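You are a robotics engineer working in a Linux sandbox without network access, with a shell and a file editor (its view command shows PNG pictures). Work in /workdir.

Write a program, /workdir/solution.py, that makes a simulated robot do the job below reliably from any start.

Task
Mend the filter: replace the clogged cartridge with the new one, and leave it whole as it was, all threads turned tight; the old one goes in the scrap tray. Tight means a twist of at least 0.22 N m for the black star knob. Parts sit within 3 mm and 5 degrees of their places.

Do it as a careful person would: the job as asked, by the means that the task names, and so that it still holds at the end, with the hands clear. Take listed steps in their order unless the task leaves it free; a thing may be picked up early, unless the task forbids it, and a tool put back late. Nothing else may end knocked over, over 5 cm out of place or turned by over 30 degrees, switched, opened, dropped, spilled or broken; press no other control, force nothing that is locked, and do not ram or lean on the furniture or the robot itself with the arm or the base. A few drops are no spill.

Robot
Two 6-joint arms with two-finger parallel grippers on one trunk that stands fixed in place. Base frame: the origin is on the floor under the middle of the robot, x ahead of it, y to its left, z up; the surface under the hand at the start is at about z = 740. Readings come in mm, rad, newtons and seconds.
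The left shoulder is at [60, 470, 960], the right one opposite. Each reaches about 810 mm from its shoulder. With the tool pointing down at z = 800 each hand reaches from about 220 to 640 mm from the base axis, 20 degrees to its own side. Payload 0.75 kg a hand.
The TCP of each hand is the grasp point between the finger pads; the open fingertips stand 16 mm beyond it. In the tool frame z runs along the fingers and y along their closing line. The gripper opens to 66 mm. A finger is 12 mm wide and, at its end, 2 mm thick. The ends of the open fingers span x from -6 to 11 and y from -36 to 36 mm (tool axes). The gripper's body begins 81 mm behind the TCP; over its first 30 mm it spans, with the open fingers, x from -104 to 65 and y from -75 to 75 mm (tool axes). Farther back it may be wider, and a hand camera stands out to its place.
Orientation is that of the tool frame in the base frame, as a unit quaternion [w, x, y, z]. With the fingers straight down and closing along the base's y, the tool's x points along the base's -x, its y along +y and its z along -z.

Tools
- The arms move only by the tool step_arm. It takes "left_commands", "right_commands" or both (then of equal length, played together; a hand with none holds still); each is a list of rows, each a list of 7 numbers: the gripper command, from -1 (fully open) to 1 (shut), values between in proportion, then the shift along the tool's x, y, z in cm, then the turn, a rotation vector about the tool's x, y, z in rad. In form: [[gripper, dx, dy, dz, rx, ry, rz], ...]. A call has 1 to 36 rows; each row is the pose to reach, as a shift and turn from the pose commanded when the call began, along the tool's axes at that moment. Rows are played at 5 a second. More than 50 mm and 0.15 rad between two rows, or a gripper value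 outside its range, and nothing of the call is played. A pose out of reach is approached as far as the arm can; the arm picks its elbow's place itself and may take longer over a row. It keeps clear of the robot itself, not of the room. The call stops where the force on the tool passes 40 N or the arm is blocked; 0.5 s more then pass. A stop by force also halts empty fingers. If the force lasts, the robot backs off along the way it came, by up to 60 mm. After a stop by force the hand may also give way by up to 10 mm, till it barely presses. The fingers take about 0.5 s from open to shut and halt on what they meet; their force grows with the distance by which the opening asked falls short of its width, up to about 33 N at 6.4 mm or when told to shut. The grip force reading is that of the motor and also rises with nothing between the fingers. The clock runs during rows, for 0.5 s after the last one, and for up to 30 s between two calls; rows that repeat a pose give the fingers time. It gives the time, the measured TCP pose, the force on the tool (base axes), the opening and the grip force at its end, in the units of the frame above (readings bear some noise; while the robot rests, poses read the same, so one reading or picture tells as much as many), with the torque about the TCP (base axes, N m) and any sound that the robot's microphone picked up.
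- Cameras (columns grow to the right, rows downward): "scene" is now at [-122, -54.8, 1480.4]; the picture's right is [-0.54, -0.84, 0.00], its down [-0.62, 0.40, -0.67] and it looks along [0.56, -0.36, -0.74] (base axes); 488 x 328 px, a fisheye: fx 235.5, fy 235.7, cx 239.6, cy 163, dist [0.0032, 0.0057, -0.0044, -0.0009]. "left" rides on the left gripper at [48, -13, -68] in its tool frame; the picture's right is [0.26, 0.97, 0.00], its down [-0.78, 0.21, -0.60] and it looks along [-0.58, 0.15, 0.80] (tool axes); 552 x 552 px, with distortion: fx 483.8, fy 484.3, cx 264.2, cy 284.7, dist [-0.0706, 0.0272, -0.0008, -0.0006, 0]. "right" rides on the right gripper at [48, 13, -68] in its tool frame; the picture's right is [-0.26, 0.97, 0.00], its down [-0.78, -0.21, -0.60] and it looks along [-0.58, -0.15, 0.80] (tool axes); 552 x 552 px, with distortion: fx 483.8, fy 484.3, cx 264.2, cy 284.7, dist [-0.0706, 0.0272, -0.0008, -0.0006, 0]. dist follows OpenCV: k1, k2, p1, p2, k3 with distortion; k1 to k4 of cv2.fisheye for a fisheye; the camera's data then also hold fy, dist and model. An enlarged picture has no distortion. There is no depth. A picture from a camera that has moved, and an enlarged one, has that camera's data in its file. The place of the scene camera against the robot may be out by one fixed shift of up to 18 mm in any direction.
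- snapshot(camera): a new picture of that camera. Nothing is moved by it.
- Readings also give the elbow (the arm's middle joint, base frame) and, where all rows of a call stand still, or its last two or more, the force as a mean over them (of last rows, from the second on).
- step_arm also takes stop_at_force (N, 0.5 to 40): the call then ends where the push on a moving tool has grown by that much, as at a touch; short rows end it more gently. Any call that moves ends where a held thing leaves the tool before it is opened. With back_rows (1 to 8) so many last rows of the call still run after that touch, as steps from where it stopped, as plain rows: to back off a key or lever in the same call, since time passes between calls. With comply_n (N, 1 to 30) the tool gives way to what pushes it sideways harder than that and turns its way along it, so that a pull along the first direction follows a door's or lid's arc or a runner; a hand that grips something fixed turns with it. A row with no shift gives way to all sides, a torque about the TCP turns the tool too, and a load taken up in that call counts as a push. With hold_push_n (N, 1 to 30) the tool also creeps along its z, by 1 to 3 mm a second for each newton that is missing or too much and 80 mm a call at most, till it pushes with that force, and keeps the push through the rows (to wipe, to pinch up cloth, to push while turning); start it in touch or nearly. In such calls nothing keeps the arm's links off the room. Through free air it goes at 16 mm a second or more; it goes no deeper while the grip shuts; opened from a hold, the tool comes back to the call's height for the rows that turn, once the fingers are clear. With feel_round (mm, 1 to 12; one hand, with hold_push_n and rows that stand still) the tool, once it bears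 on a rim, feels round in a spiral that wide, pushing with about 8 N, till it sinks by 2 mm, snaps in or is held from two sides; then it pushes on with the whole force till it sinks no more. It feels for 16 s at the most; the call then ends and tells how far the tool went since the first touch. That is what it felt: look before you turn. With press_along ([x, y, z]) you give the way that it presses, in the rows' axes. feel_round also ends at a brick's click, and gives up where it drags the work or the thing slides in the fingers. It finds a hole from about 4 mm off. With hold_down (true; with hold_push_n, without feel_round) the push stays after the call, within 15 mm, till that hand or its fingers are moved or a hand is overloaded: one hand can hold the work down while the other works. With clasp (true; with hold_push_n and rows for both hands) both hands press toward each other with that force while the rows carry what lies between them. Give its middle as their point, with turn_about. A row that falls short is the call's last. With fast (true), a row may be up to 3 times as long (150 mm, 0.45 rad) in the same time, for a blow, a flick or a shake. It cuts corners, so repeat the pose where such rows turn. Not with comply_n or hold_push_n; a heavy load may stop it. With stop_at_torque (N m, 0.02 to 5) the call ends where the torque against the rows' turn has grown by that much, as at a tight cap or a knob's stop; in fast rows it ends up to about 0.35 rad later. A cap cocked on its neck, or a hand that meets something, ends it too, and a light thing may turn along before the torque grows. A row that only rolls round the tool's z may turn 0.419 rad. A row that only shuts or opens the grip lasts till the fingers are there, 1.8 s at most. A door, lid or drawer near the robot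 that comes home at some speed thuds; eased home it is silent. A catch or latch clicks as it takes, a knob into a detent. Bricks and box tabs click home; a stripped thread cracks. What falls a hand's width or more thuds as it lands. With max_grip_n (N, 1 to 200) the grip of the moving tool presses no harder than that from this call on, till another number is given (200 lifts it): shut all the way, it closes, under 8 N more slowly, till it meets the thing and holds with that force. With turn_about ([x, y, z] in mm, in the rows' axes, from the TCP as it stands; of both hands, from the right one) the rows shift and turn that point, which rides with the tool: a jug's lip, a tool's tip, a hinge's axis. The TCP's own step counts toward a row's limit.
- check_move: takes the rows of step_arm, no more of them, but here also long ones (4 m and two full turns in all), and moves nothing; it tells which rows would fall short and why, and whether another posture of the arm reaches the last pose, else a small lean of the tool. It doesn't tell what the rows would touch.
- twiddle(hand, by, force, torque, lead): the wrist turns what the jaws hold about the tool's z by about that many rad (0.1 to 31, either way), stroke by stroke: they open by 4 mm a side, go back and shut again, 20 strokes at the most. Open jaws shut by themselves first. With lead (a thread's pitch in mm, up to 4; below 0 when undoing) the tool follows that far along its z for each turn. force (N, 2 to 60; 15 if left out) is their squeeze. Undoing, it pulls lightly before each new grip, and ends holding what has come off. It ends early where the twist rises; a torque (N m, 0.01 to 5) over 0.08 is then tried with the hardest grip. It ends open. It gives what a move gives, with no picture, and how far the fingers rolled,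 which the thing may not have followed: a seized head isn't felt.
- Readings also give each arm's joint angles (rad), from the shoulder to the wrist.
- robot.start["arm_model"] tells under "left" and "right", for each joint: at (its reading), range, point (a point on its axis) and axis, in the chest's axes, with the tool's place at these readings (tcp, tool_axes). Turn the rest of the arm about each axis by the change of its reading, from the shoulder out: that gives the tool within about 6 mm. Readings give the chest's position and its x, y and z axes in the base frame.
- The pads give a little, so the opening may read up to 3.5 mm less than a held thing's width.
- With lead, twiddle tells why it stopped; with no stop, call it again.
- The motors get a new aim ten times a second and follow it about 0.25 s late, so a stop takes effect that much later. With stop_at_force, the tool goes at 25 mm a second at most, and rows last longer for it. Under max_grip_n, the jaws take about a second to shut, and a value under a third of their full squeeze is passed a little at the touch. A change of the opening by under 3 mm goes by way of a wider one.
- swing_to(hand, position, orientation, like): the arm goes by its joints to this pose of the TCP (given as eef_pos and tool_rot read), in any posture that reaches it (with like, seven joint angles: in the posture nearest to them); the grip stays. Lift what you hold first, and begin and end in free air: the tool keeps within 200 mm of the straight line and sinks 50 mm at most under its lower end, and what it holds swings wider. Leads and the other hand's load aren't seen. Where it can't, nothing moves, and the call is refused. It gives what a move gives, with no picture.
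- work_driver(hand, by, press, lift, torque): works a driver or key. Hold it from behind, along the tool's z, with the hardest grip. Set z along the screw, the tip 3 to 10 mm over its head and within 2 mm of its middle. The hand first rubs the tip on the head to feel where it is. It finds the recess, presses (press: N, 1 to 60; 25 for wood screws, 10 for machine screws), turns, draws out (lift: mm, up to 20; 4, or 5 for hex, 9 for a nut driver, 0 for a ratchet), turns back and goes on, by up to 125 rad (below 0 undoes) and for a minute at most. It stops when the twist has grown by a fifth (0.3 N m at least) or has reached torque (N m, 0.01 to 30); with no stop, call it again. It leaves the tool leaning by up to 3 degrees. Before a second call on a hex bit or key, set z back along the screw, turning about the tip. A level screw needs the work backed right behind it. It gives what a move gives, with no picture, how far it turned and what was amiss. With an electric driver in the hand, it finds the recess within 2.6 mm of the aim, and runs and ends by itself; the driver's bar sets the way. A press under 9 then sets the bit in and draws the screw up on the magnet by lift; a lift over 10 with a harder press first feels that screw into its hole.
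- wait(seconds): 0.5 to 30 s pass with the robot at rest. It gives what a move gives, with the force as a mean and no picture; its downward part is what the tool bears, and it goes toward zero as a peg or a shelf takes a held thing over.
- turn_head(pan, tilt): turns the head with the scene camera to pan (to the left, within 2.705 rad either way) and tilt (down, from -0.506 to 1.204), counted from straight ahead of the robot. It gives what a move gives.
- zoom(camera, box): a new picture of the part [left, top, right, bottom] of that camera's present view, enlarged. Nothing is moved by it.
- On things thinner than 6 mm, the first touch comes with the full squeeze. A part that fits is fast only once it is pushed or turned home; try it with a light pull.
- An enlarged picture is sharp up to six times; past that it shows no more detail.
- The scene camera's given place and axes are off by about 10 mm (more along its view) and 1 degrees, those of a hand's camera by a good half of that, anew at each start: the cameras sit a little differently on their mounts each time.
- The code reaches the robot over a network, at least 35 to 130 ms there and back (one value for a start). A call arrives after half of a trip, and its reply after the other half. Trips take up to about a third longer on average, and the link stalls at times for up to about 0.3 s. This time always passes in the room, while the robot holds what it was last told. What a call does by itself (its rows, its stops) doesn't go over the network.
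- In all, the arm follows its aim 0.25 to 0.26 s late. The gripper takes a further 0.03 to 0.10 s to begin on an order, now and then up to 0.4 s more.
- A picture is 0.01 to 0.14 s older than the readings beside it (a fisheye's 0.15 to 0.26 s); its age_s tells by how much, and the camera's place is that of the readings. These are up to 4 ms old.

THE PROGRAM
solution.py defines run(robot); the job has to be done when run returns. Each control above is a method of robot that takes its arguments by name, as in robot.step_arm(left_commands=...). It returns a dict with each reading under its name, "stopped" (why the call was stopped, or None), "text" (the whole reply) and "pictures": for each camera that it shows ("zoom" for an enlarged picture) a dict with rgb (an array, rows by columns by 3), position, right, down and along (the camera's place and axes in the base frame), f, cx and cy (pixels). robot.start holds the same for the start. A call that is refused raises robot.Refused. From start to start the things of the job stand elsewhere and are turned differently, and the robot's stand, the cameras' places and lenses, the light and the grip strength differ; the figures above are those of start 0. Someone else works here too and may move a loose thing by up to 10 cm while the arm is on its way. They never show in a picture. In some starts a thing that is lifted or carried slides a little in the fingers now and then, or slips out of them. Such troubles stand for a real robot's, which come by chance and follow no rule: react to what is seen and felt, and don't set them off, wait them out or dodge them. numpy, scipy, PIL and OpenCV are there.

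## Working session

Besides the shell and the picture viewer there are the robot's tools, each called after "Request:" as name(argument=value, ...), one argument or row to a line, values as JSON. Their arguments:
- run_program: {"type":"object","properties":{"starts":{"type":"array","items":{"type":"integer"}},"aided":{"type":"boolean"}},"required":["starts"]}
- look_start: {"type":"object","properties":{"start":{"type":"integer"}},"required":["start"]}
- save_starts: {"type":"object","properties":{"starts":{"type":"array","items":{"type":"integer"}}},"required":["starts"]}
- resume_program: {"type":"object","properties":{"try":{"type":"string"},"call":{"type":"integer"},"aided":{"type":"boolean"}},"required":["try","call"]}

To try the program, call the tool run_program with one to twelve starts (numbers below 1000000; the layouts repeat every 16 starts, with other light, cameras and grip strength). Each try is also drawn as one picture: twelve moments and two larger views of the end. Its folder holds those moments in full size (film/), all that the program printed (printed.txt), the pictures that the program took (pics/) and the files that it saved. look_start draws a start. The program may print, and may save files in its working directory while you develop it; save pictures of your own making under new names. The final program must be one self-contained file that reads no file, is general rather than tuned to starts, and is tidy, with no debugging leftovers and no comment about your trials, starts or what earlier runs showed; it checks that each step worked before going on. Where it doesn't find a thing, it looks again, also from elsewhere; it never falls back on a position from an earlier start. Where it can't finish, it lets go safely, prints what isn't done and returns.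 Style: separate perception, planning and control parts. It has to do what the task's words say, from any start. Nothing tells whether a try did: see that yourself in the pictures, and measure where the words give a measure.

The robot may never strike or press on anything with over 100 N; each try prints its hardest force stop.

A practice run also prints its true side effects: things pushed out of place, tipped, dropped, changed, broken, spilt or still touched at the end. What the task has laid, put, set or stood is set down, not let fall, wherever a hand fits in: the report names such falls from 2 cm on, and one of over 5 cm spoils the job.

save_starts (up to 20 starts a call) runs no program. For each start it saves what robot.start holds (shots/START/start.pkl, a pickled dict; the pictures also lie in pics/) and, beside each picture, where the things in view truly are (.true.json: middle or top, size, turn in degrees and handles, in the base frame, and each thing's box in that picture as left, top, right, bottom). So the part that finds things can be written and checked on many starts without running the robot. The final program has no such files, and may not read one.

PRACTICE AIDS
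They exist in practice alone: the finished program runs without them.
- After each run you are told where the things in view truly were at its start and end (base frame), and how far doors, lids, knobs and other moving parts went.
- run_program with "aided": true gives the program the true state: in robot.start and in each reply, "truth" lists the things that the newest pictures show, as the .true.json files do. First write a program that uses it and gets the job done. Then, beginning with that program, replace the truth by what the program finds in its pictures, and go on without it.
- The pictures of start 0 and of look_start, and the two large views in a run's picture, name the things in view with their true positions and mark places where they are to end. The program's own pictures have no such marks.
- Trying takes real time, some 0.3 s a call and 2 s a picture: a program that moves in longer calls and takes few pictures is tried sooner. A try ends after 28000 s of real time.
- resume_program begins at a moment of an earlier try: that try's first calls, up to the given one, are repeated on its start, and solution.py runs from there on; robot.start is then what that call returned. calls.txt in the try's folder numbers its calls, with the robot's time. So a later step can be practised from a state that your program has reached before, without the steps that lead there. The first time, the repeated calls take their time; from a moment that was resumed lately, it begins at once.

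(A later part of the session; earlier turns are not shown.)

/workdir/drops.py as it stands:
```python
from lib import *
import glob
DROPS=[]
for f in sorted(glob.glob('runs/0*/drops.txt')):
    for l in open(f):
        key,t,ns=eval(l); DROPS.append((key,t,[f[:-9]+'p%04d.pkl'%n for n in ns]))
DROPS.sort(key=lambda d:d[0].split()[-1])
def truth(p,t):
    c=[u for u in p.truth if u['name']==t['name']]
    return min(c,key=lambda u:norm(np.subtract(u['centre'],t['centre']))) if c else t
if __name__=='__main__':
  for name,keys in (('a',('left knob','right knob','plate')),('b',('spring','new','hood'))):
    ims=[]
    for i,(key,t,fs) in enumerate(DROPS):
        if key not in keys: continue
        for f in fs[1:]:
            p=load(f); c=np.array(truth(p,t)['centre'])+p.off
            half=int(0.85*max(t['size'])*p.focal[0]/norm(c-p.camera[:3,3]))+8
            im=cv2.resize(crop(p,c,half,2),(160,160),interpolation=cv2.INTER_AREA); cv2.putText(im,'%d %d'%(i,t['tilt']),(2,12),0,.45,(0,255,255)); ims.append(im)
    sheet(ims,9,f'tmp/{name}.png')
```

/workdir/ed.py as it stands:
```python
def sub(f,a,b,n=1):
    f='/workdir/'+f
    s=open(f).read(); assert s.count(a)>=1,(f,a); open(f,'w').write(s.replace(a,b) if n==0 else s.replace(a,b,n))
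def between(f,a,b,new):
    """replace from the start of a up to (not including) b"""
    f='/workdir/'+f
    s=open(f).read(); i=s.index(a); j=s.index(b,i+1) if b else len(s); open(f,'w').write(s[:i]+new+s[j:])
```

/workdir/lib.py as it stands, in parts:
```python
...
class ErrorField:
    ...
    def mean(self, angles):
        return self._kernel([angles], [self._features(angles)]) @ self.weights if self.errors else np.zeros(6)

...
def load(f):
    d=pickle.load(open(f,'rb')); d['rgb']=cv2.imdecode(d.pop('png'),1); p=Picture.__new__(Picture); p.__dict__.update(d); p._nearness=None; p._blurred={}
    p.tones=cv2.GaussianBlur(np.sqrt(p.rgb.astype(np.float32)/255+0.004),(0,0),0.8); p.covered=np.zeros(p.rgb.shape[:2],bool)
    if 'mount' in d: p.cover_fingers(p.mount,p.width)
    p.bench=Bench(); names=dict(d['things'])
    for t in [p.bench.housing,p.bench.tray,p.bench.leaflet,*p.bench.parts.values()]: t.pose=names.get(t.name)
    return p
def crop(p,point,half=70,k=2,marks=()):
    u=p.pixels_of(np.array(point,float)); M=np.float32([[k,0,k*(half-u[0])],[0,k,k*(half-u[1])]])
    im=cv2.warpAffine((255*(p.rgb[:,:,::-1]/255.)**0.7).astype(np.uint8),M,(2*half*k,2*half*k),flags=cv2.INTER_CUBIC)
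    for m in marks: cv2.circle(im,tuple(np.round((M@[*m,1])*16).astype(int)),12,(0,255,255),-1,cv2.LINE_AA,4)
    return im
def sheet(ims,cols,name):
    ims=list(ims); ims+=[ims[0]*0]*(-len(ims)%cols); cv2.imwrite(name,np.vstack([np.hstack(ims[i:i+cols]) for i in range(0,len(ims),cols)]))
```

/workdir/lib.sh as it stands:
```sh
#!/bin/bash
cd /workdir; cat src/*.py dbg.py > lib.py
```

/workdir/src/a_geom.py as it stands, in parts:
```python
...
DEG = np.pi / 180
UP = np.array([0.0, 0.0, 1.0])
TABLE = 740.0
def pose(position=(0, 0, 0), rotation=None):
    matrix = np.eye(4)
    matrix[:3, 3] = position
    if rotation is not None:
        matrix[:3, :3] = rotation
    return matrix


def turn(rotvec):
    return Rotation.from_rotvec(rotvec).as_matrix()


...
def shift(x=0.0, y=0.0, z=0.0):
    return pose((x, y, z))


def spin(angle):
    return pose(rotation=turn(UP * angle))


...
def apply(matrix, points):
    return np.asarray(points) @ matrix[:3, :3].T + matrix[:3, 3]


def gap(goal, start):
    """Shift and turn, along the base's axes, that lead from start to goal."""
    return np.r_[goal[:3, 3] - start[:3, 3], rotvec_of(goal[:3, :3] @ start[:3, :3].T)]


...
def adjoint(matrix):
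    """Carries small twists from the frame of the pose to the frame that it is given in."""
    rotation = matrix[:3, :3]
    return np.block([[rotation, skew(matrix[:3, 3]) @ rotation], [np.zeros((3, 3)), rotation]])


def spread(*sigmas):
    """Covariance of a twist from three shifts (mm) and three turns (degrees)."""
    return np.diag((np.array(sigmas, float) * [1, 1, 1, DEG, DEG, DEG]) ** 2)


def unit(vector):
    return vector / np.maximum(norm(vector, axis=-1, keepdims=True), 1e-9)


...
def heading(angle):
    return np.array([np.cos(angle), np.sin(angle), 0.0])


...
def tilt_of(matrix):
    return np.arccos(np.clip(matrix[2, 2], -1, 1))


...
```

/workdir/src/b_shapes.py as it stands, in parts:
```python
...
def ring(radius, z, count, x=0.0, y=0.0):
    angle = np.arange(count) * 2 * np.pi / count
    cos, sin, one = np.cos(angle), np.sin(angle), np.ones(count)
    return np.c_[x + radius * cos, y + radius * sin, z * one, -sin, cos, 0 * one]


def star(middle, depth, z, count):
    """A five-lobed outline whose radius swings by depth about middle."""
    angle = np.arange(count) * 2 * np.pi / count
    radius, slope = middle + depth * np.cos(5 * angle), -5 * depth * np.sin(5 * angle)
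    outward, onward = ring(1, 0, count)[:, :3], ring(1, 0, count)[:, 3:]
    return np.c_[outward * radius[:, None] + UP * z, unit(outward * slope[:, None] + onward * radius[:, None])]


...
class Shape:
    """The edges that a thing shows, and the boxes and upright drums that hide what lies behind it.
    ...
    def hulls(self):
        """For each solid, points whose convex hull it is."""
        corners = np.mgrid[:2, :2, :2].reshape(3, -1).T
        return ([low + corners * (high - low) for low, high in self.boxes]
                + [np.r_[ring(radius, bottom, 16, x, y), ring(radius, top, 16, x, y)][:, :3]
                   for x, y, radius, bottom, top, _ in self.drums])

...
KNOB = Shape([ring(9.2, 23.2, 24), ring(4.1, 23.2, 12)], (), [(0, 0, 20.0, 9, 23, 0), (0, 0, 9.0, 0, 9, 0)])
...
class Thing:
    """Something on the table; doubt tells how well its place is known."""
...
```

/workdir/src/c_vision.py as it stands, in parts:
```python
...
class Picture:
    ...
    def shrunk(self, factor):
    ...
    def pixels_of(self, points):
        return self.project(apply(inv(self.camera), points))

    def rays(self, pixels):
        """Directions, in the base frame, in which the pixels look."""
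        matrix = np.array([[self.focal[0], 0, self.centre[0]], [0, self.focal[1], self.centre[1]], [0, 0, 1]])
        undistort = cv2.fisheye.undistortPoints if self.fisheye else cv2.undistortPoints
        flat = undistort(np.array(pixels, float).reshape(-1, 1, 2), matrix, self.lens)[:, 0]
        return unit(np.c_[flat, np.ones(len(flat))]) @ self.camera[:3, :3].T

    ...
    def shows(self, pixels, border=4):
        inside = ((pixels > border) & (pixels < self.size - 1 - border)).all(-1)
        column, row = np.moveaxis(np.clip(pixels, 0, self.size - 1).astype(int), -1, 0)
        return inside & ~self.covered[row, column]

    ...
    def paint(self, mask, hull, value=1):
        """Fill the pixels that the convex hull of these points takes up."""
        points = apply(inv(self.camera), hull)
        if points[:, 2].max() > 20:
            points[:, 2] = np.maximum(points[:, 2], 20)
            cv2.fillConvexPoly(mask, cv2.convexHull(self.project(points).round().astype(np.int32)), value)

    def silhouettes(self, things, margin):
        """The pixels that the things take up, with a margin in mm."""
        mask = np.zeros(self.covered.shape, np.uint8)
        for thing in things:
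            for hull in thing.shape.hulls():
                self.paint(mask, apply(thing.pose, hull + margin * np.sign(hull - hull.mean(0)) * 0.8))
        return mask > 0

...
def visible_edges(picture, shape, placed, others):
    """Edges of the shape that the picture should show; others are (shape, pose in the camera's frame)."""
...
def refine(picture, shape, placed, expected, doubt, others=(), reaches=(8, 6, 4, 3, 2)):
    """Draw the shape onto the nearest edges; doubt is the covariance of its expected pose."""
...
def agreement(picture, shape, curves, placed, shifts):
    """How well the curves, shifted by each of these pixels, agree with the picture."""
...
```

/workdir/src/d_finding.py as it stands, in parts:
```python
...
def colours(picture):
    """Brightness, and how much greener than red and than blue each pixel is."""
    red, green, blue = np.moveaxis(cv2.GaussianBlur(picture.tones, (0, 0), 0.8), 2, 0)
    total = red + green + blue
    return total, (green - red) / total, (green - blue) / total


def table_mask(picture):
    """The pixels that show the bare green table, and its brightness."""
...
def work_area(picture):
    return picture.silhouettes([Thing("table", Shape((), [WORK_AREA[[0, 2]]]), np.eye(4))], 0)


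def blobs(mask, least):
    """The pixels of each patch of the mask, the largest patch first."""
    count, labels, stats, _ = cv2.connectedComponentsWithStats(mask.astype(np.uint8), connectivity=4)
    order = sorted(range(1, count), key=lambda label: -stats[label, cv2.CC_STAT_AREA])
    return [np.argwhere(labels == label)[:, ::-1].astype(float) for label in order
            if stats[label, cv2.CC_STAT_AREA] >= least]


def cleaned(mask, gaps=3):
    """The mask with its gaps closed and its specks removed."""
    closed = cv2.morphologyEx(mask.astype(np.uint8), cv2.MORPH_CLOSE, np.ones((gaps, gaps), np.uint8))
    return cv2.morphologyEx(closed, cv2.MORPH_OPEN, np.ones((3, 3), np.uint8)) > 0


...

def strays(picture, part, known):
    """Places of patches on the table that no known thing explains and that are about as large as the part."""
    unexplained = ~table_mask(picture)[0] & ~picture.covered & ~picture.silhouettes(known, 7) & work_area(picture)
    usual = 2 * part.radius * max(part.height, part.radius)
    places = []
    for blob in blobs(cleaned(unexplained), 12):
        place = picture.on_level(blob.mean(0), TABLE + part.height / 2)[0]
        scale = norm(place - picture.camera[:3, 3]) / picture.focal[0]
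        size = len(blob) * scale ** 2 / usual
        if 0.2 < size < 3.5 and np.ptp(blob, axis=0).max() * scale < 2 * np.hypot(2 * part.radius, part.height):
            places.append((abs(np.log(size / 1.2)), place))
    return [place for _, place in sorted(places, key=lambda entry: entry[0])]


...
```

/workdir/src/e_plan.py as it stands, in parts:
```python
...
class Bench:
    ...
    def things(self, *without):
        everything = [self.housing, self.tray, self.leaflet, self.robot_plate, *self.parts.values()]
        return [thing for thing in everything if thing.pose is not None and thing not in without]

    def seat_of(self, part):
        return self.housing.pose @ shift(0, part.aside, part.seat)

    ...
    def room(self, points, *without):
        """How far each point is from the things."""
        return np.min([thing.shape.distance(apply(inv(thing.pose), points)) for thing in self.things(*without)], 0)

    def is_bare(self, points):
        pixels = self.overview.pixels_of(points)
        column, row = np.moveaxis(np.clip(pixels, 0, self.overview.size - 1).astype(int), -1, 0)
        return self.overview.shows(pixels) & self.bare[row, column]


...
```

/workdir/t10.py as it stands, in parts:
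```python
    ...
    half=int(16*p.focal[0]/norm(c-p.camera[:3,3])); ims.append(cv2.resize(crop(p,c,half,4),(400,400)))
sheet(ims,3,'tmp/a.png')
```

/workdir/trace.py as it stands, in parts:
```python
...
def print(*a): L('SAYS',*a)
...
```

```bash
cd /workdir && cat > e2.py <<'E'
from ed import *
f='src/d_finding.py'
between(f,'def strays(',None,'''def tint_mask(picture, part, scale):
    """The pixels that have the part's own colour; scale is about how many pixels make a mm."""
    total, over_red, over_blue = colours(picture)
    table, light = table_mask(picture)
    if part.tint == "wire":
        grey = picture.tones.mean(2)
        wide = cv2.getStructuringElement(cv2.MORPH_ELLIPSE, (int(2 * scale) * 2 + 1,) * 2)
        bright, dark = (cv2.morphologyEx(grey, kind, wide) for kind in (cv2.MORPH_TOPHAT, cv2.MORPH_BLACKHAT))
        return np.minimum(*(cv2.GaussianBlur(lines, (0, 0), 2 * scale) for lines in (bright, dark))) > 0.009 * light
    return {"brass": (over_blue > 0.06) & (over_red > -0.08),
            "blue": (over_blue < -0.06) & (total > 0.45 * light),
            "brown": (over_blue > 0.02) & (over_red < -0.02) & (total < 0.62 * light),
            "pale": ~table & (over_blue > -0.02) & (over_red > -0.01) & (total > 0.45 * light),
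            "": np.zeros_like(table)}[part.tint]


def clues(picture, part, bench):
    """Places of patches that may be the part, the likeliest first."""
    eye = picture.camera[:3, 3]
    known = picture.silhouettes(bench.things(part), 5)
    usable = work_area(picture) & ~picture.covered
    strange = cleaned(~table_mask(picture)[0] & ~known & usable)
    tinted = cleaned(tint_mask(picture, part, picture.focal[0] / (1.15 * (eye[2] - TABLE))) & usable)
    tinted &= ~picture.silhouettes([other for other in bench.parts.values() if other in bench.things(part)], 2)
    usual = 2 * min(part.radius, part.height / 1.5) * part.height
    found = []
    for blob in blobs(strange, 12)[:12] + blobs(tinted, 6)[:12]:
        column, row = blob.astype(int).T
        ray = eye + picture.rays(blob.mean(0)) * np.arange(40, 1400, 2)[:, None]
        place = ray[np.argmax(np.minimum(bench.room(ray, part), ray[:, 2] - TABLE) < 0.4 * part.height)]
        size = len(blob) * (norm(place - eye) / picture.focal[0]) ** 2 / usual
        if 0.03 < size < 4 and TABLE < place[2] < TABLE + 135:
            doubts = abs(np.log(size)) + 1.5 * known[row, column].mean() - min(10 * tinted[row, column].mean(), 1.5)
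            found.append((doubts + (place[2] - TABLE) / 60, place))
    places = []
    for _, place in sorted(found, key=lambda entry: entry[0]):
        if all(norm(place - other) > part.size() / 2 for other in places):
            places.append(place)
    return places


def attitudes(part):
    """Turns that cover all the ways in which the part can lie."""
    for tilt in np.linspace(0, np.pi, 15)[:8 if part.reversible else 15]:
        for way in np.linspace(0, 2 * np.pi, int(26 * np.sin(tilt)) + 1, endpoint=False):
            for angle in part.spins:
                yield pose(rotation=turn(heading(way) * tilt)) @ spin(angle * DEG)


def colour_agreement(picture, part, where, masks):
    """How well the part at this pose covers the pixels that have its colour, and those that are not table."""
    tinted, table, known = masks
    eye = apply(inv(where), picture.camera[:3, 3])
    solids = [(hull, 1) for hull in part.whole.hulls()] + [(hull, 2) for hull in Shape(drums=part.tinted).hulls()]
    painted = np.zeros(table.shape, np.uint8)
    for hull, value in sorted(solids, key=lambda solid: -round(abs(solid[0][:, 2].mean() - eye[2]), 2)):
        picture.paint(painted, apply(where, hull), value)
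    body = (painted > 0) & ~picture.covered
    around = picture.silhouettes([Thing(part.name, part.whole, where)], 6) & ~picture.covered & (body | ~known)
    pairs = [(body, ~table)] + [(body & (painted == 2), tinted)] * bool(part.tint)
    slack = 0.02 * body.sum() + 1
    return np.prod([((due & seen).sum() + slack) / ((due | seen & around).sum() + slack) for due, seen in pairs])


def find_pose(picture, part, place, bench):
    """How the part lies near the place, whichever way up: its pose and the merit of that."""
    eye, view = picture.camera[:3, 3], inv(picture.camera)
    scale = picture.focal[0] / norm(place - eye)
    small = picture.shrunk(min((110 if part.whole.wire else 80) / (scale * part.size()), 1))
    others = [(thing.shape, view @ thing.pose) for thing in bench.things(part)]
    body, ray = np.vstack(part.whole.hulls()), unit(place - eye)
    ground = bench.ground(place, part)
    shifts = np.mgrid[-36:37:3, -36:37:3].reshape(2, -1).T
    coarse = []
    for attitude in attitudes(part):
        attitude = attitude @ shift(z=-part.height / 2)
        depth = (ground - apply(attitude, body)[:, 2].min() - eye[2]) / ray[2]
        placed = view @ pose(eye + depth * ray) @ attitude
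        curves = visible_edges(small, part.whole, placed, ())[0]
        if len(curves) > 20:
            scores = agreement(small, part.whole, curves[::1 + len(curves) // 100], placed, shifts)
            step = shifts[scores.argmax()] * apply(placed, UP * part.height / 2)[2] / small.focal
            coarse.append((scores.max() * min(len(curves) / 80, 1) ** 0.3, shift(*step) @ placed))
    starts = [placed for _, placed in sorted(coarse, key=lambda entry: -entry[0])[:30]]
    if norm((bench.seat_of(part)[:3, 3] - place)[:2]) < part.size():
        starts += [view @ bench.seat_of(part) @ spin(angle * DEG) for angle in part.spins]
    masks = tint_mask(picture, part, scale), table_mask(picture)[0], picture.silhouettes(bench.things(part), 3)
    to_middle = adjoint(shift(z=part.height / 2))
    doubt = to_middle @ spread(4, 4, 4, 8, 8, 8) @ to_middle.T
    best = (None, 0.0)
    for start in starts:
        placed = refine(small, part.whole, start, start, doubt, others, (4, 3, 2)).placed
        fit = refine(picture, part.whole, placed, placed, doubt, others, (5, 3, 2, 2))
        where = picture.camera @ fit.placed
        merit = fit.share * min(fit.count / 60, 1) * colour_agreement(picture, part, where, masks) ** 0.7
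        merit /= 1 + (max(abs(bench.gap_under(part, where)) - 5, 0) / 10) ** 2
        if merit > best[1]:
            best = (where, merit)
    return best
''')
f='src/e_plan.py'
sub(f,'''    def is_bare(self''','''    def ground(self, place, part):
        """The height of what lies under the place."""
        below = np.array([(*place[:2], z) for z in np.arange(place[2], TABLE, -1)] + [(*place[:2], TABLE)])
        return below[np.argmax((self.room(below, part) < 0.5) | (below[:, 2] <= TABLE)), 2]

    def gap_under(self, part, where):
        """How far the part at this pose is from resting on something; below zero it would be sunk in."""
        if norm(gap(where, self.seat_of(part))[:3]) < 6:
            return 0.0
        points = apply(where, np.vstack(part.whole.hulls()))
        return min(self.room(points, part).min(), points[:, 2].min() - TABLE)

    def is_bare(self''')
E
python e2.py && ./lib.sh && cat > t9.py <<'E'
from drops import *
import sys
from multiprocessing import Pool
def cases():
    C=[]
    for i,(key,t,fs) in enumerate(DROPS):
        for j,f in enumerate(fs[1:]): C.append((i,key,t,f))
    return C
def one(c):
    i,key,t,f=c; p=load(f); b=p.bench; part=b.parts[key]; part.pose=None
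    t=truth(p,t); c=np.array(t['centre'])+p.off; u=p.pixels_of(c)
    rad=0.3*part.size()*p.focal[0]/norm(c-p.camera[:3,3])
    if not p.shows(u,rad): return None
    t0=time.time(); cl=clues(p,part,b); d=[norm(x-c) for x in cl]
    k=int(np.argmin(d)) if d else -1
    place=cl[k] if d and d[k]<part.size() else c
    where,m=find_pose(p,part,place,b)
    half=int(0.7*part.size()*p.focal[0]/norm(c-p.camera[:3,3]))+8
    marks=visible_edges(p,part.whole,inv(p.camera)@where,[])[1] if where is not None else []
    im=cv2.resize(crop(p,c,half,3,marks),(200,200),interpolation=cv2.INTER_AREA)
    s='%2d %-10s %s clue %d/%d %3.0f | merit %.2f'%(i,key,'hand ' if hasattr(p,'mount') else 'scene',k,len(cl),d[k] if d else -1,m)
    if where is not None:
        s+=' tilt %3.0f/%3d err %s gap %.1f %.0fs'%(tilt_of(where)/DEG,t['tilt'],apply(where,UP*part.height/2)-c,b.gap_under(part,where),time.time()-t0)
        cv2.putText(im,'%d %d/%d %.2f'%(i,tilt_of(where)/DEG,t['tilt'],m),(2,12),0,.45,(0,255,255))
    return s,im
if __name__=='__main__':
    cv2.setNumThreads(0)
    C=[c for c in cases() if len(sys.argv)<2 or any(a in c[1] for a in sys.argv[1:])]
    R=[r for r in Pool().map(one,C,1) if r]
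    for s,_ in R: print(s)
    sheet([im for _,im in R],8,'tmp/a.png')
E
nproc; export OMP_NUM_THREADS=1 OPENBLAS_NUM_THREADS=1; time python t9.py knob plate
```

```text
2
 5 left knob  scene clue 0/3   6 | merit 0.61 tilt  42/ 42 err [-7.1 -0.5  4.5] gap 5.0 2s
 6 right knob scene clue 0/2   4 | merit 0.63 tilt 174/180 err [-0.4 -0.8  4.6] gap 3.5 2s
 6 right knob hand  clue 0/3   5 | merit 0.55 tilt 180/180 err [1.  0.4 0.5] gap 0.9 2s
 6 right knob hand  clue 0/3   5 | merit 0.54 tilt 175/180 err [-0.1  1.1  5.8] gap 5.1 2s
 7 left knob  scene clue 0/1  11 | merit 0.55 tilt 178/180 err [-11.6  -5.2   6.8] gap 6.9 2s
 8 right knob scene clue 1/2  87 | merit 0.32 tilt 116/ 39 err [ 2.1 -1.   8.4] gap 3.3 2s
 8 right knob hand  clue 0/1   7 | merit 0.50 tilt  37/ 39 err [ 0.5  1.6 -2.1] gap -1.6 2s
 8 right knob hand  clue 0/4  83 | merit 0.60 tilt  39/ 39 err [-1.  2.  3.] gap 3.4 2s
 9 left knob  scene clue 0/1  11 | merit 0.63 tilt 133/ 40 err [-13.    6.1  10.2] gap 3.6 2s
 9 left knob  hand  clue 0/1   8 | merit 0.56 tilt  46/ 40 err [-1.4 -2.9  0.6] gap 0.5 2s
 9 left knob  hand  clue 0/1   8 | merit 0.57 tilt  45/ 40 err [-1.4 -2.7  0.9] gap 1.0 2s
10 right knob scene clue 0/5   5 | merit 0.51 tilt   5/  0 err [-3.7 -1.8  0.9] gap 0.6 2s
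11 left knob  scene clue 0/2   6 | merit 0.61 tilt   7/  0 err [-0.2 -1.3 -3.5] gap -4.0 2s
11 left knob  hand  clue 0/2   5 | merit 0.70 tilt 174/  0 err [-0.   1.2 10.2] gap 6.9 2s
11 left knob  hand  clue 0/1   6 | merit 0.61 tilt   2/  0 err [ 1.   0.1 -1.4] gap -1.2 2s
12 right knob scene clue 0/1   9 | merit 0.61 tilt 174/180 err [-4.4 -4.4  7.1] gap 3.3 2s
12 right knob hand  clue 0/2   4 | merit 0.64 tilt   3/180 err [0.2 1.  1.2] gap -0.9 2s
12 right knob hand  clue 0/1   5 | merit 0.67 tilt 177/180 err [-0.3 -0.8  4.3] gap -0.2 2s
13 right knob scene clue 0/2  16 | merit 0.50 tilt 130/130 err [-6.9  3.2  7.5] gap 3.0 2s
13 right knob hand  clue 0/1  14 | merit 0.53 tilt 131/130 err [1.3 3.3 1.1] gap -4.2 2s
13 right knob hand  clue 0/1  14 | merit 0.53 tilt 121/130 err [1.9 0.4 7.2] gap -1.0 2s
14 left knob  scene clue 0/2   4 | merit 0.58 tilt   4/  0 err [-0.6 -0.2  0.1] gap -0.0 2s
15 right knob scene clue 0/3   9 | merit 0.67 tilt   3/  0 err [-4.4 -1.4  1.7] gap 1.2 2s
15 right knob hand  clue 0/2   7 | merit 0.72 tilt 174/  0 err [-1.3 -0.5  9.4] gap 1.2 2s
15 right knob hand  clue 0/2   7 | merit 0.65 tilt   1/  0 err [-0.6 -1.  -0.5] gap -0.1 2s
22 plate      scene clue 0/1  26 | merit 0.43 tilt  63/ 59 err [-19.5   0.3  26. ] gap -4.5 1s
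22 plate      hand  clue 0/1  22 | merit 0.35 tilt  51/ 59 err [-7.4  4.5 29.4] gap 0.2 1s
22 plate      hand  clue 0/1  24 | merit 0.17 tilt 143/ 59 err [-3.5 -9.3 22.3] gap -3.4 1s
23 plate      scene clue 0/1   4 | merit 0.77 tilt   0/  0 err [ 0.8 -0.2 -0.7] gap -0.7 1s
23 plate      hand  clue 0/1   5 | merit 0.77 tilt   1/  0 err [ 0.8  0.9 -0.2] gap -0.3 1s
23 plate      hand  clue 0/1   4 | merit 0.78 tilt   1/  0 err [ 0.9  0.2 -0.4] gap -0.5 1s
24 plate      scene clue 0/1   5 | merit 0.90 tilt   0/  0 err [-3.4 -2.5  0.5] gap -0.6 1s
24 plate      hand  clue 0/1   4 | merit 0.82 tilt   1/  0 err [-0.2 -0.2  0.5] gap -0.6 1s
24 plate      hand  clue 0/1   5 | merit 0.77 tilt 173/  0 err [ 0.7 -0.1 -7.1] gap -2.9 1s
25 plate      scene clue 0/1   4 | merit 0.76 tilt   1/  0 err [ 1.5  1.  -0.7] gap -0.8 1s
25 plate      hand  clue 0/1   4 | merit 0.76 tilt   1/  0 err [2.3 1.5 0.1] gap -0.0 1s
25 plate      hand  clue 0/2   5 | merit 0.77 tilt   1/  0 err [2.5 0.6 0.2] gap 0.2 1s
26 plate      scene clue 0/1  81 | merit 0.16 tilt 131/  0 err [ 5.3 -3.5  4.7] gap 2.2 1s
real	0m28.826s
user	0m56.260s
sys	0m0.242s
```

View /workdir/tmp/a.png

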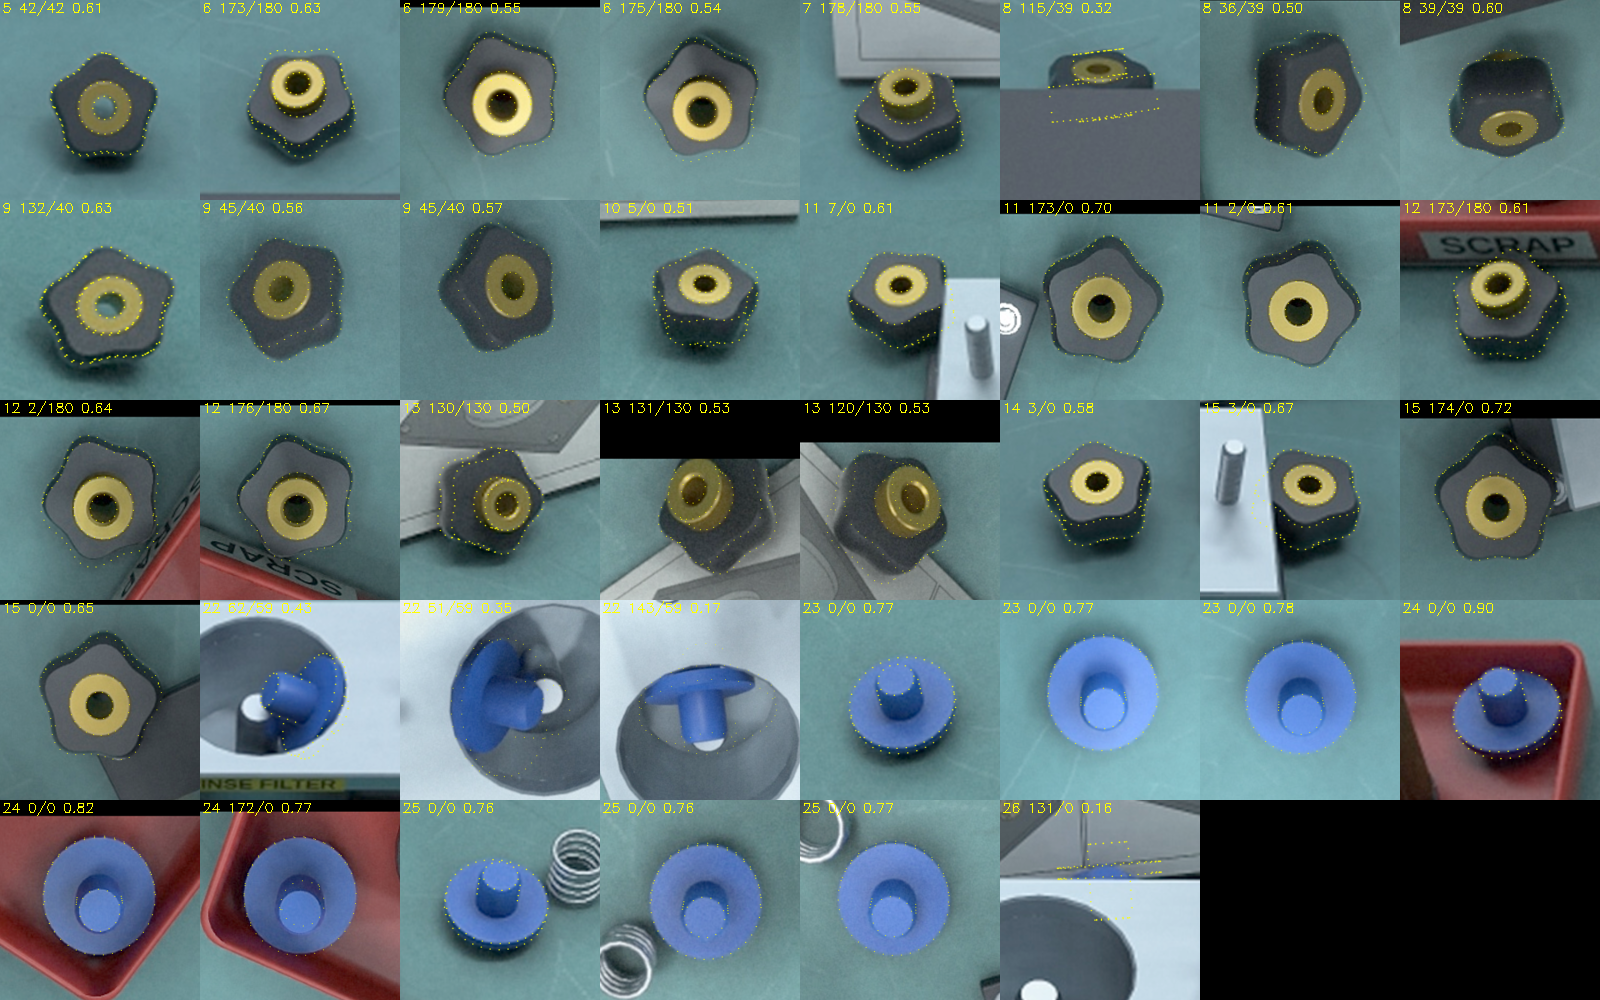

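```bash
cd /workdir && export OMP_NUM_THREADS=1 OPENBLAS_NUM_THREADS=1; cat > t10.py <<'E'
from t9 import *
S=[]
for i,key,t,f in cases():
    if 'knob' not in key: continue
    p=load(f); b=p.bench; part=b.parts[key]; part.pose=None; t=truth(p,t); c=np.array(t['centre'])+p.off
    if not p.shows(p.pixels_of(c),0.3*part.size()*p.focal[0]/norm(c-p.camera[:3,3])) or (i==8 and not hasattr(p,'mount')): continue
    import lib
    at=lib.attitudes
    lib.attitudes=lambda part:[a for a in at(part) if abs(tilt_of(a)/DEG-t['tilt'])<14]
    w,m=find_pose(p,part,c,b); lib.attitudes=at
    if abs(tilt_of(w)/DEG-t['tilt'])<12: S.append((p,w,c,t))
print(len(S))
def mk(v):
    m1,d1,z1,m2,d2,z2,rc,rh,rr,lo=v
    return Shape([KNOB.curves, ring(rc, 0.0, 24), ring(rh, 0.0, 12), ring(rr, 8.9, 24), star(m1, d1, z1, 45), star(m2, d2, z2, 45)], (),
    [(0, 0, rr, 0, 9, 3), (0, 0, min(m1-d1,m2-d2)-.2, 9, 23, 0), *((x, y, 6.0, z2, z1, 2) for x, y in ring(lo, 0, 5)[:, :2])])
def score(v,show=False):
    s=mk(v); out=[]
    for p,w,c,t in S:
        pl=inv(p.camera)@w; A=adjoint(shift(z=11.5))
        f=refine(p,s,pl,pl,A@spread(4,4,4,5,5,5)@A.T,(),(5,3,2,2)); out.append(f.share)
        if show: W=p.camera@f.placed; print('%.2f %3.0f/%d'%(f.share,tilt_of(W)/DEG,t['tilt']),apply(W,UP*11.5)-c)
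    return np.mean(out)
v=np.array([17.6,1.7,22,17.6,1.7,10,8.8,4.1,9.1,13.2]); best=score(v); print(best)
for step in (.6,.4,.3,.2,.15):
    for k in range(len(v)):
        for sg in (1,-1):
            while 1:
                u=v.copy(); u[k]+=sg*step; s=score(u)
                if s<=best+1e-3: break
                v,best=u,s
    print(np.round(v,2).tolist(),best)
score(v,1)
E
time python t10.py; time python t9.py spring new hood
```

```text
24
0.6671601593449111
[17.6, 1.7, 20.2, 17.0, 1.7, 10.0, 8.8, 4.7, 9.1, 13.2] 0.7192849529063196
[18.0, 1.3, 20.2, 17.0, 1.3, 9.2, 9.2, 4.7, 9.1, 13.6] 0.766798312030888
[18.0, 1.3, 19.9, 17.0, 1.3, 9.2, 9.2, 4.7, 9.1, 13.6] 0.7737461250263316
[18.0, 1.5, 19.9, 17.0, 1.5, 9.2, 9.2, 4.5, 9.1, 13.6] 0.7884183918680371
[18.0, 1.5, 19.9, 17.0, 1.5, 9.35, 9.2, 4.5, 9.1, 13.6] 0.789569402718345
0.88  43/42 [-6.7 -0.1  4.2]
0.78 178/180 [ 1.1 -0.1  0.2]
0.85 177/180 [0.7 1.  2.4]
0.84 177/180 [0.8 0.6 1.1]
0.72 179/180 [-6.1 -4.   1.7]
0.80  38/39 [0.4 1.8 0.8]
0.76  38/39 [0.1 1.7 0.6]
0.93  42/40 [-4.5 -0.3 -0.1]
0.72  41/40 [-1.7 -2.1  1.6]
0.75  42/40 [-2.3 -2.7  2. ]
0.80   0/0 [-1.5 -0.9 -1.1]
0.72   0/0 [ 0.3 -1.1 -3.3]
0.89   2/0 [0.3 0.9 1.5]
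0.84   2/0 [ 0.2 -0.2  1.2]
0.86 178/180 [-0.9 -2.4  0.8]
0.67 172/180 [ 1.6 -0.9 -0.1]
0.88 179/180 [ 0.8 -0.7 -0.6]
0.77 132/130 [-2.2  2.6  1.9]
0.71 130/130 [0.9 3.4 2.6]
0.57 132/130 [2.1 2.1 0.7]
0.77   1/0 [-2.7 -0.5  4.1]
0.68   0/0 [-3.  -1.6  1. ]
0.90   1/0 [-1.  -0.7  1.2]
0.85   1/0 [-1.  -1.6  1.1]
 0 hood       scene clue -1/0  -1 | merit 0.70 tilt   1/  0 err [-0.3 -0.9 -3.6] gap -4.4 4s
 1 hood       scene clue 0/1  35 | merit 0.62 tilt 128/127 err [-1.6 -1.8 -2.8] gap -3.0 3s
 2 hood       scene clue 0/1  19 | merit 0.52 tilt   0/  0 err [-6.7  1.4  3.6] gap 3.3 3s
 3 hood       scene clue 0/2   9 | merit 0.74 tilt 123/128 err [-6.8 -1.4 -2.7] gap -1.7 4s
 4 hood       scene clue 0/1  22 | merit 0.74 tilt   1/  0 err [ 0.9 -0.3  0.5] gap -0.4 4s
16 new        scene clue 1/3 112 | merit 0.62 tilt  89/ 90 err [-4.9 -0.9  3. ] gap 2.0 1s
16 new        hand  clue 0/2  77 | merit 0.61 tilt  89/ 90 err [-0.6 -1.3  0.6] gap 0.5 1s
16 new        hand  clue 0/3   9 | merit 0.61 tilt  85/ 90 err [-1.4 -2.7  3.4] gap 0.4 1s
17 new        scene clue 0/3  64 | merit 0.85 tilt  11/ 12 err [-1.2 -0.8 -1.1] gap -1.5 1s
17 new        hand  clue 0/3  17 | merit 0.47 tilt  11/ 12 err [-0.5 -1.1  0.5] gap 0.3 1s
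17 new        hand  clue 0/4  20 | merit 0.26 tilt  11/ 12 err [-0.9 -0.9  1. ] gap 0.6 1s
18 new        scene clue 0/3   9 | merit 0.61 tilt   0/  0 err [-2.6 -0.8  0.9] gap 0.5 1s
19 new        scene clue 0/2  15 | merit 0.54 tilt  91/ 90 err [-0.4  0.  -2.1] gap -2.5 1s
19 new        hand  clue 0/3   9 | merit 0.52 tilt  92/ 90 err [-2.2 -0.3  2. ] gap 0.6 1s
19 new        hand  clue 0/4   8 | merit 0.46 tilt  86/ 90 err [-4.7 -5.3  3. ] gap 0.1 1s
20 new        scene clue 0/7  16 | merit 0.58 tilt  90/ 90 err [ 2.3  0.2 -1.6] gap -1.6 1s
20 new        hand  clue 0/3   8 | merit 0.70 tilt  91/ 90 err [-1.3 -0.5  6.1] gap 5.4 1s
20 new        hand  clue 0/4  10 | merit 0.54 tilt  86/ 90 err [ 1.4 -1.5  3. ] gap 0.2 1s
21 new        scene clue 0/1 179 | merit 0.63 tilt  48/ 94 err [-14.   14.9  20.2] gap -5.8 1s
27 spring     scene clue 0/9   4 | merit 0.36 tilt  89/ 90 err [-3.4 -4.5 -3.9] gap -2.7 1s
28 spring     scene clue 0/7   3 | merit 0.69 tilt   1/  0 err [-0.7 -1.4 -0. ] gap -0.3 1s
28 spring     hand  clue 0/6   3 | merit 0.34 tilt  13/  0 err [ 1.7 -2.   1. ] gap -0.8 1s
28 spring     hand  clue 0/4   5 | merit 0.43 tilt  17/  0 err [ 4.4 -0.8 -1.6] gap -3.9 1s
29 spring     scene clue 0/5   4 | merit 0.24 tilt  71/ 90 err [-2.4 -3.3  0.8] gap -0.8 1s
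29 spring     hand  clue 0/6   3 | merit 0.23 tilt  97/ 90 err [-5.5 -0.8  3.6] gap -0.5 1s
29 spring     hand  clue 0/12   4 | merit 0.25 tilt  19/ 90 err [2.8 1.  2.1] gap -0.5 1s
30 spring     scene clue 0/6   4 | merit 0.27 tilt  84/ 90 err [-0.   0.2 -2.3] gap -2.1 1s
30 spring     hand  clue 0/5   4 | merit 0.29 tilt  89/ 90 err [3.4 0.4 4.9] gap 6.2 1s
30 spring     hand  clue 0/11   4 | merit 0.23 tilt  64/ 90 err [1.3 3.2 3.2] gap 0.7 1s
31 spring     scene clue 1/12   4 | merit 0.80 tilt   1/180 err [ 1.7 -0.  -1. ] gap -1.0 1s
real	0m31.946s
user	0m31.800s
sys	0m0.144s

real	0m18.233s
user	0m35.514s
sys	0m0.197s
```

View /workdir/tmp/a.png

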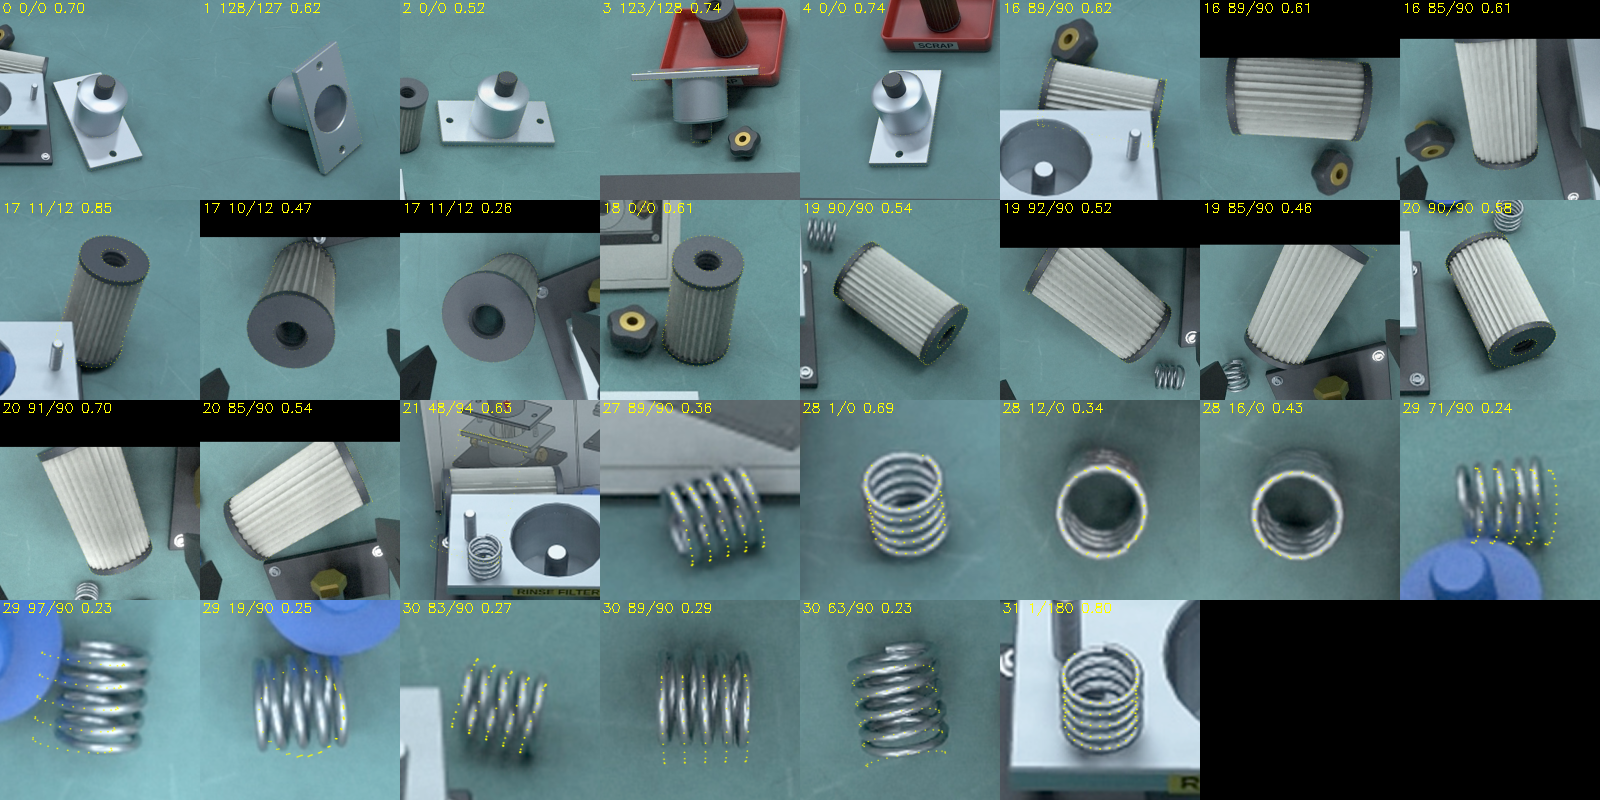

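```bash
cd /workdir && export OMP_NUM_THREADS=1 OPENBLAS_NUM_THREADS=1; python - <<'E'
from ed import *
between('src/b_shapes.py','WHOLE_KNOB = Shape(','WHOLE_SPRING','''WHOLE_KNOB = Shape(
    [KNOB.curves, ring(9.2, 0.0, 24), ring(4.5, 0.0, 12), ring(9.1, 8.9, 24), star(18.0, 1.5, 20.0, 45),
     star(17.0, 1.5, 9.3, 45)], (),
    [(0, 0, 9.1, 0, 9, 3), (0, 0, 15.3, 9, 23, 0), *((x, y, 6.0, 9.3, 20, 2) for x, y in ring(13.6, 0, 5)[:, :2])])
''')
E
./lib.sh; cat > t11.py <<'E'
from t9 import *
ims=[]
for i,key,t,f in cases():
    if key!='spring': continue
    p=load(f); part=p.bench.parts[key]; t=truth(p,t); c=np.array(t['centre'])+p.off
    sc=p.focal[0]/norm(c-p.camera[:3,3])
    if not p.shows(p.pixels_of(c),10): continue
    half=int(24*sc); rgb=p.rgb
    total,r,b=colours(p); table,light=table_mask(p); g=p.tones.mean(2)
    wide = cv2.getStructuringElement(cv2.MORPH_ELLIPSE, (int(2 * sc) * 2 + 1,) * 2)
    rng=cv2.morphologyEx(g,cv2.MORPH_CLOSE,wide)-cv2.morphologyEx(g,cv2.MORPH_OPEN,wide)
    for m in (None,np.clip(r/np.median(r[table]),0,1.3)/1.3,np.clip(rng/light*3/0.3,0,1),np.dstack([table,tint_mask(p,part,sc),table*0])):
        if m is not None: p.rgb=(255*(m if m.ndim==3 else np.dstack([m]*3))).astype(np.uint8)
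        ims.append(cv2.resize(crop(p,c,half,3),(200,200),interpolation=cv2.INTER_AREA))
    print(i,sc)
sheet(ims,8,'tmp/a.png')
E
python t11.py
```

```text
27 1.7738228530538944
28 1.8043669485233957
28 2.2666023138241163
28 2.569339649405704
29 1.7885767247486974
29 2.2111082244758467
29 2.488078613229663
30 1.810894065846921
30 2.271820134487159
30 2.597968874032465
31 1.796325723438604
```

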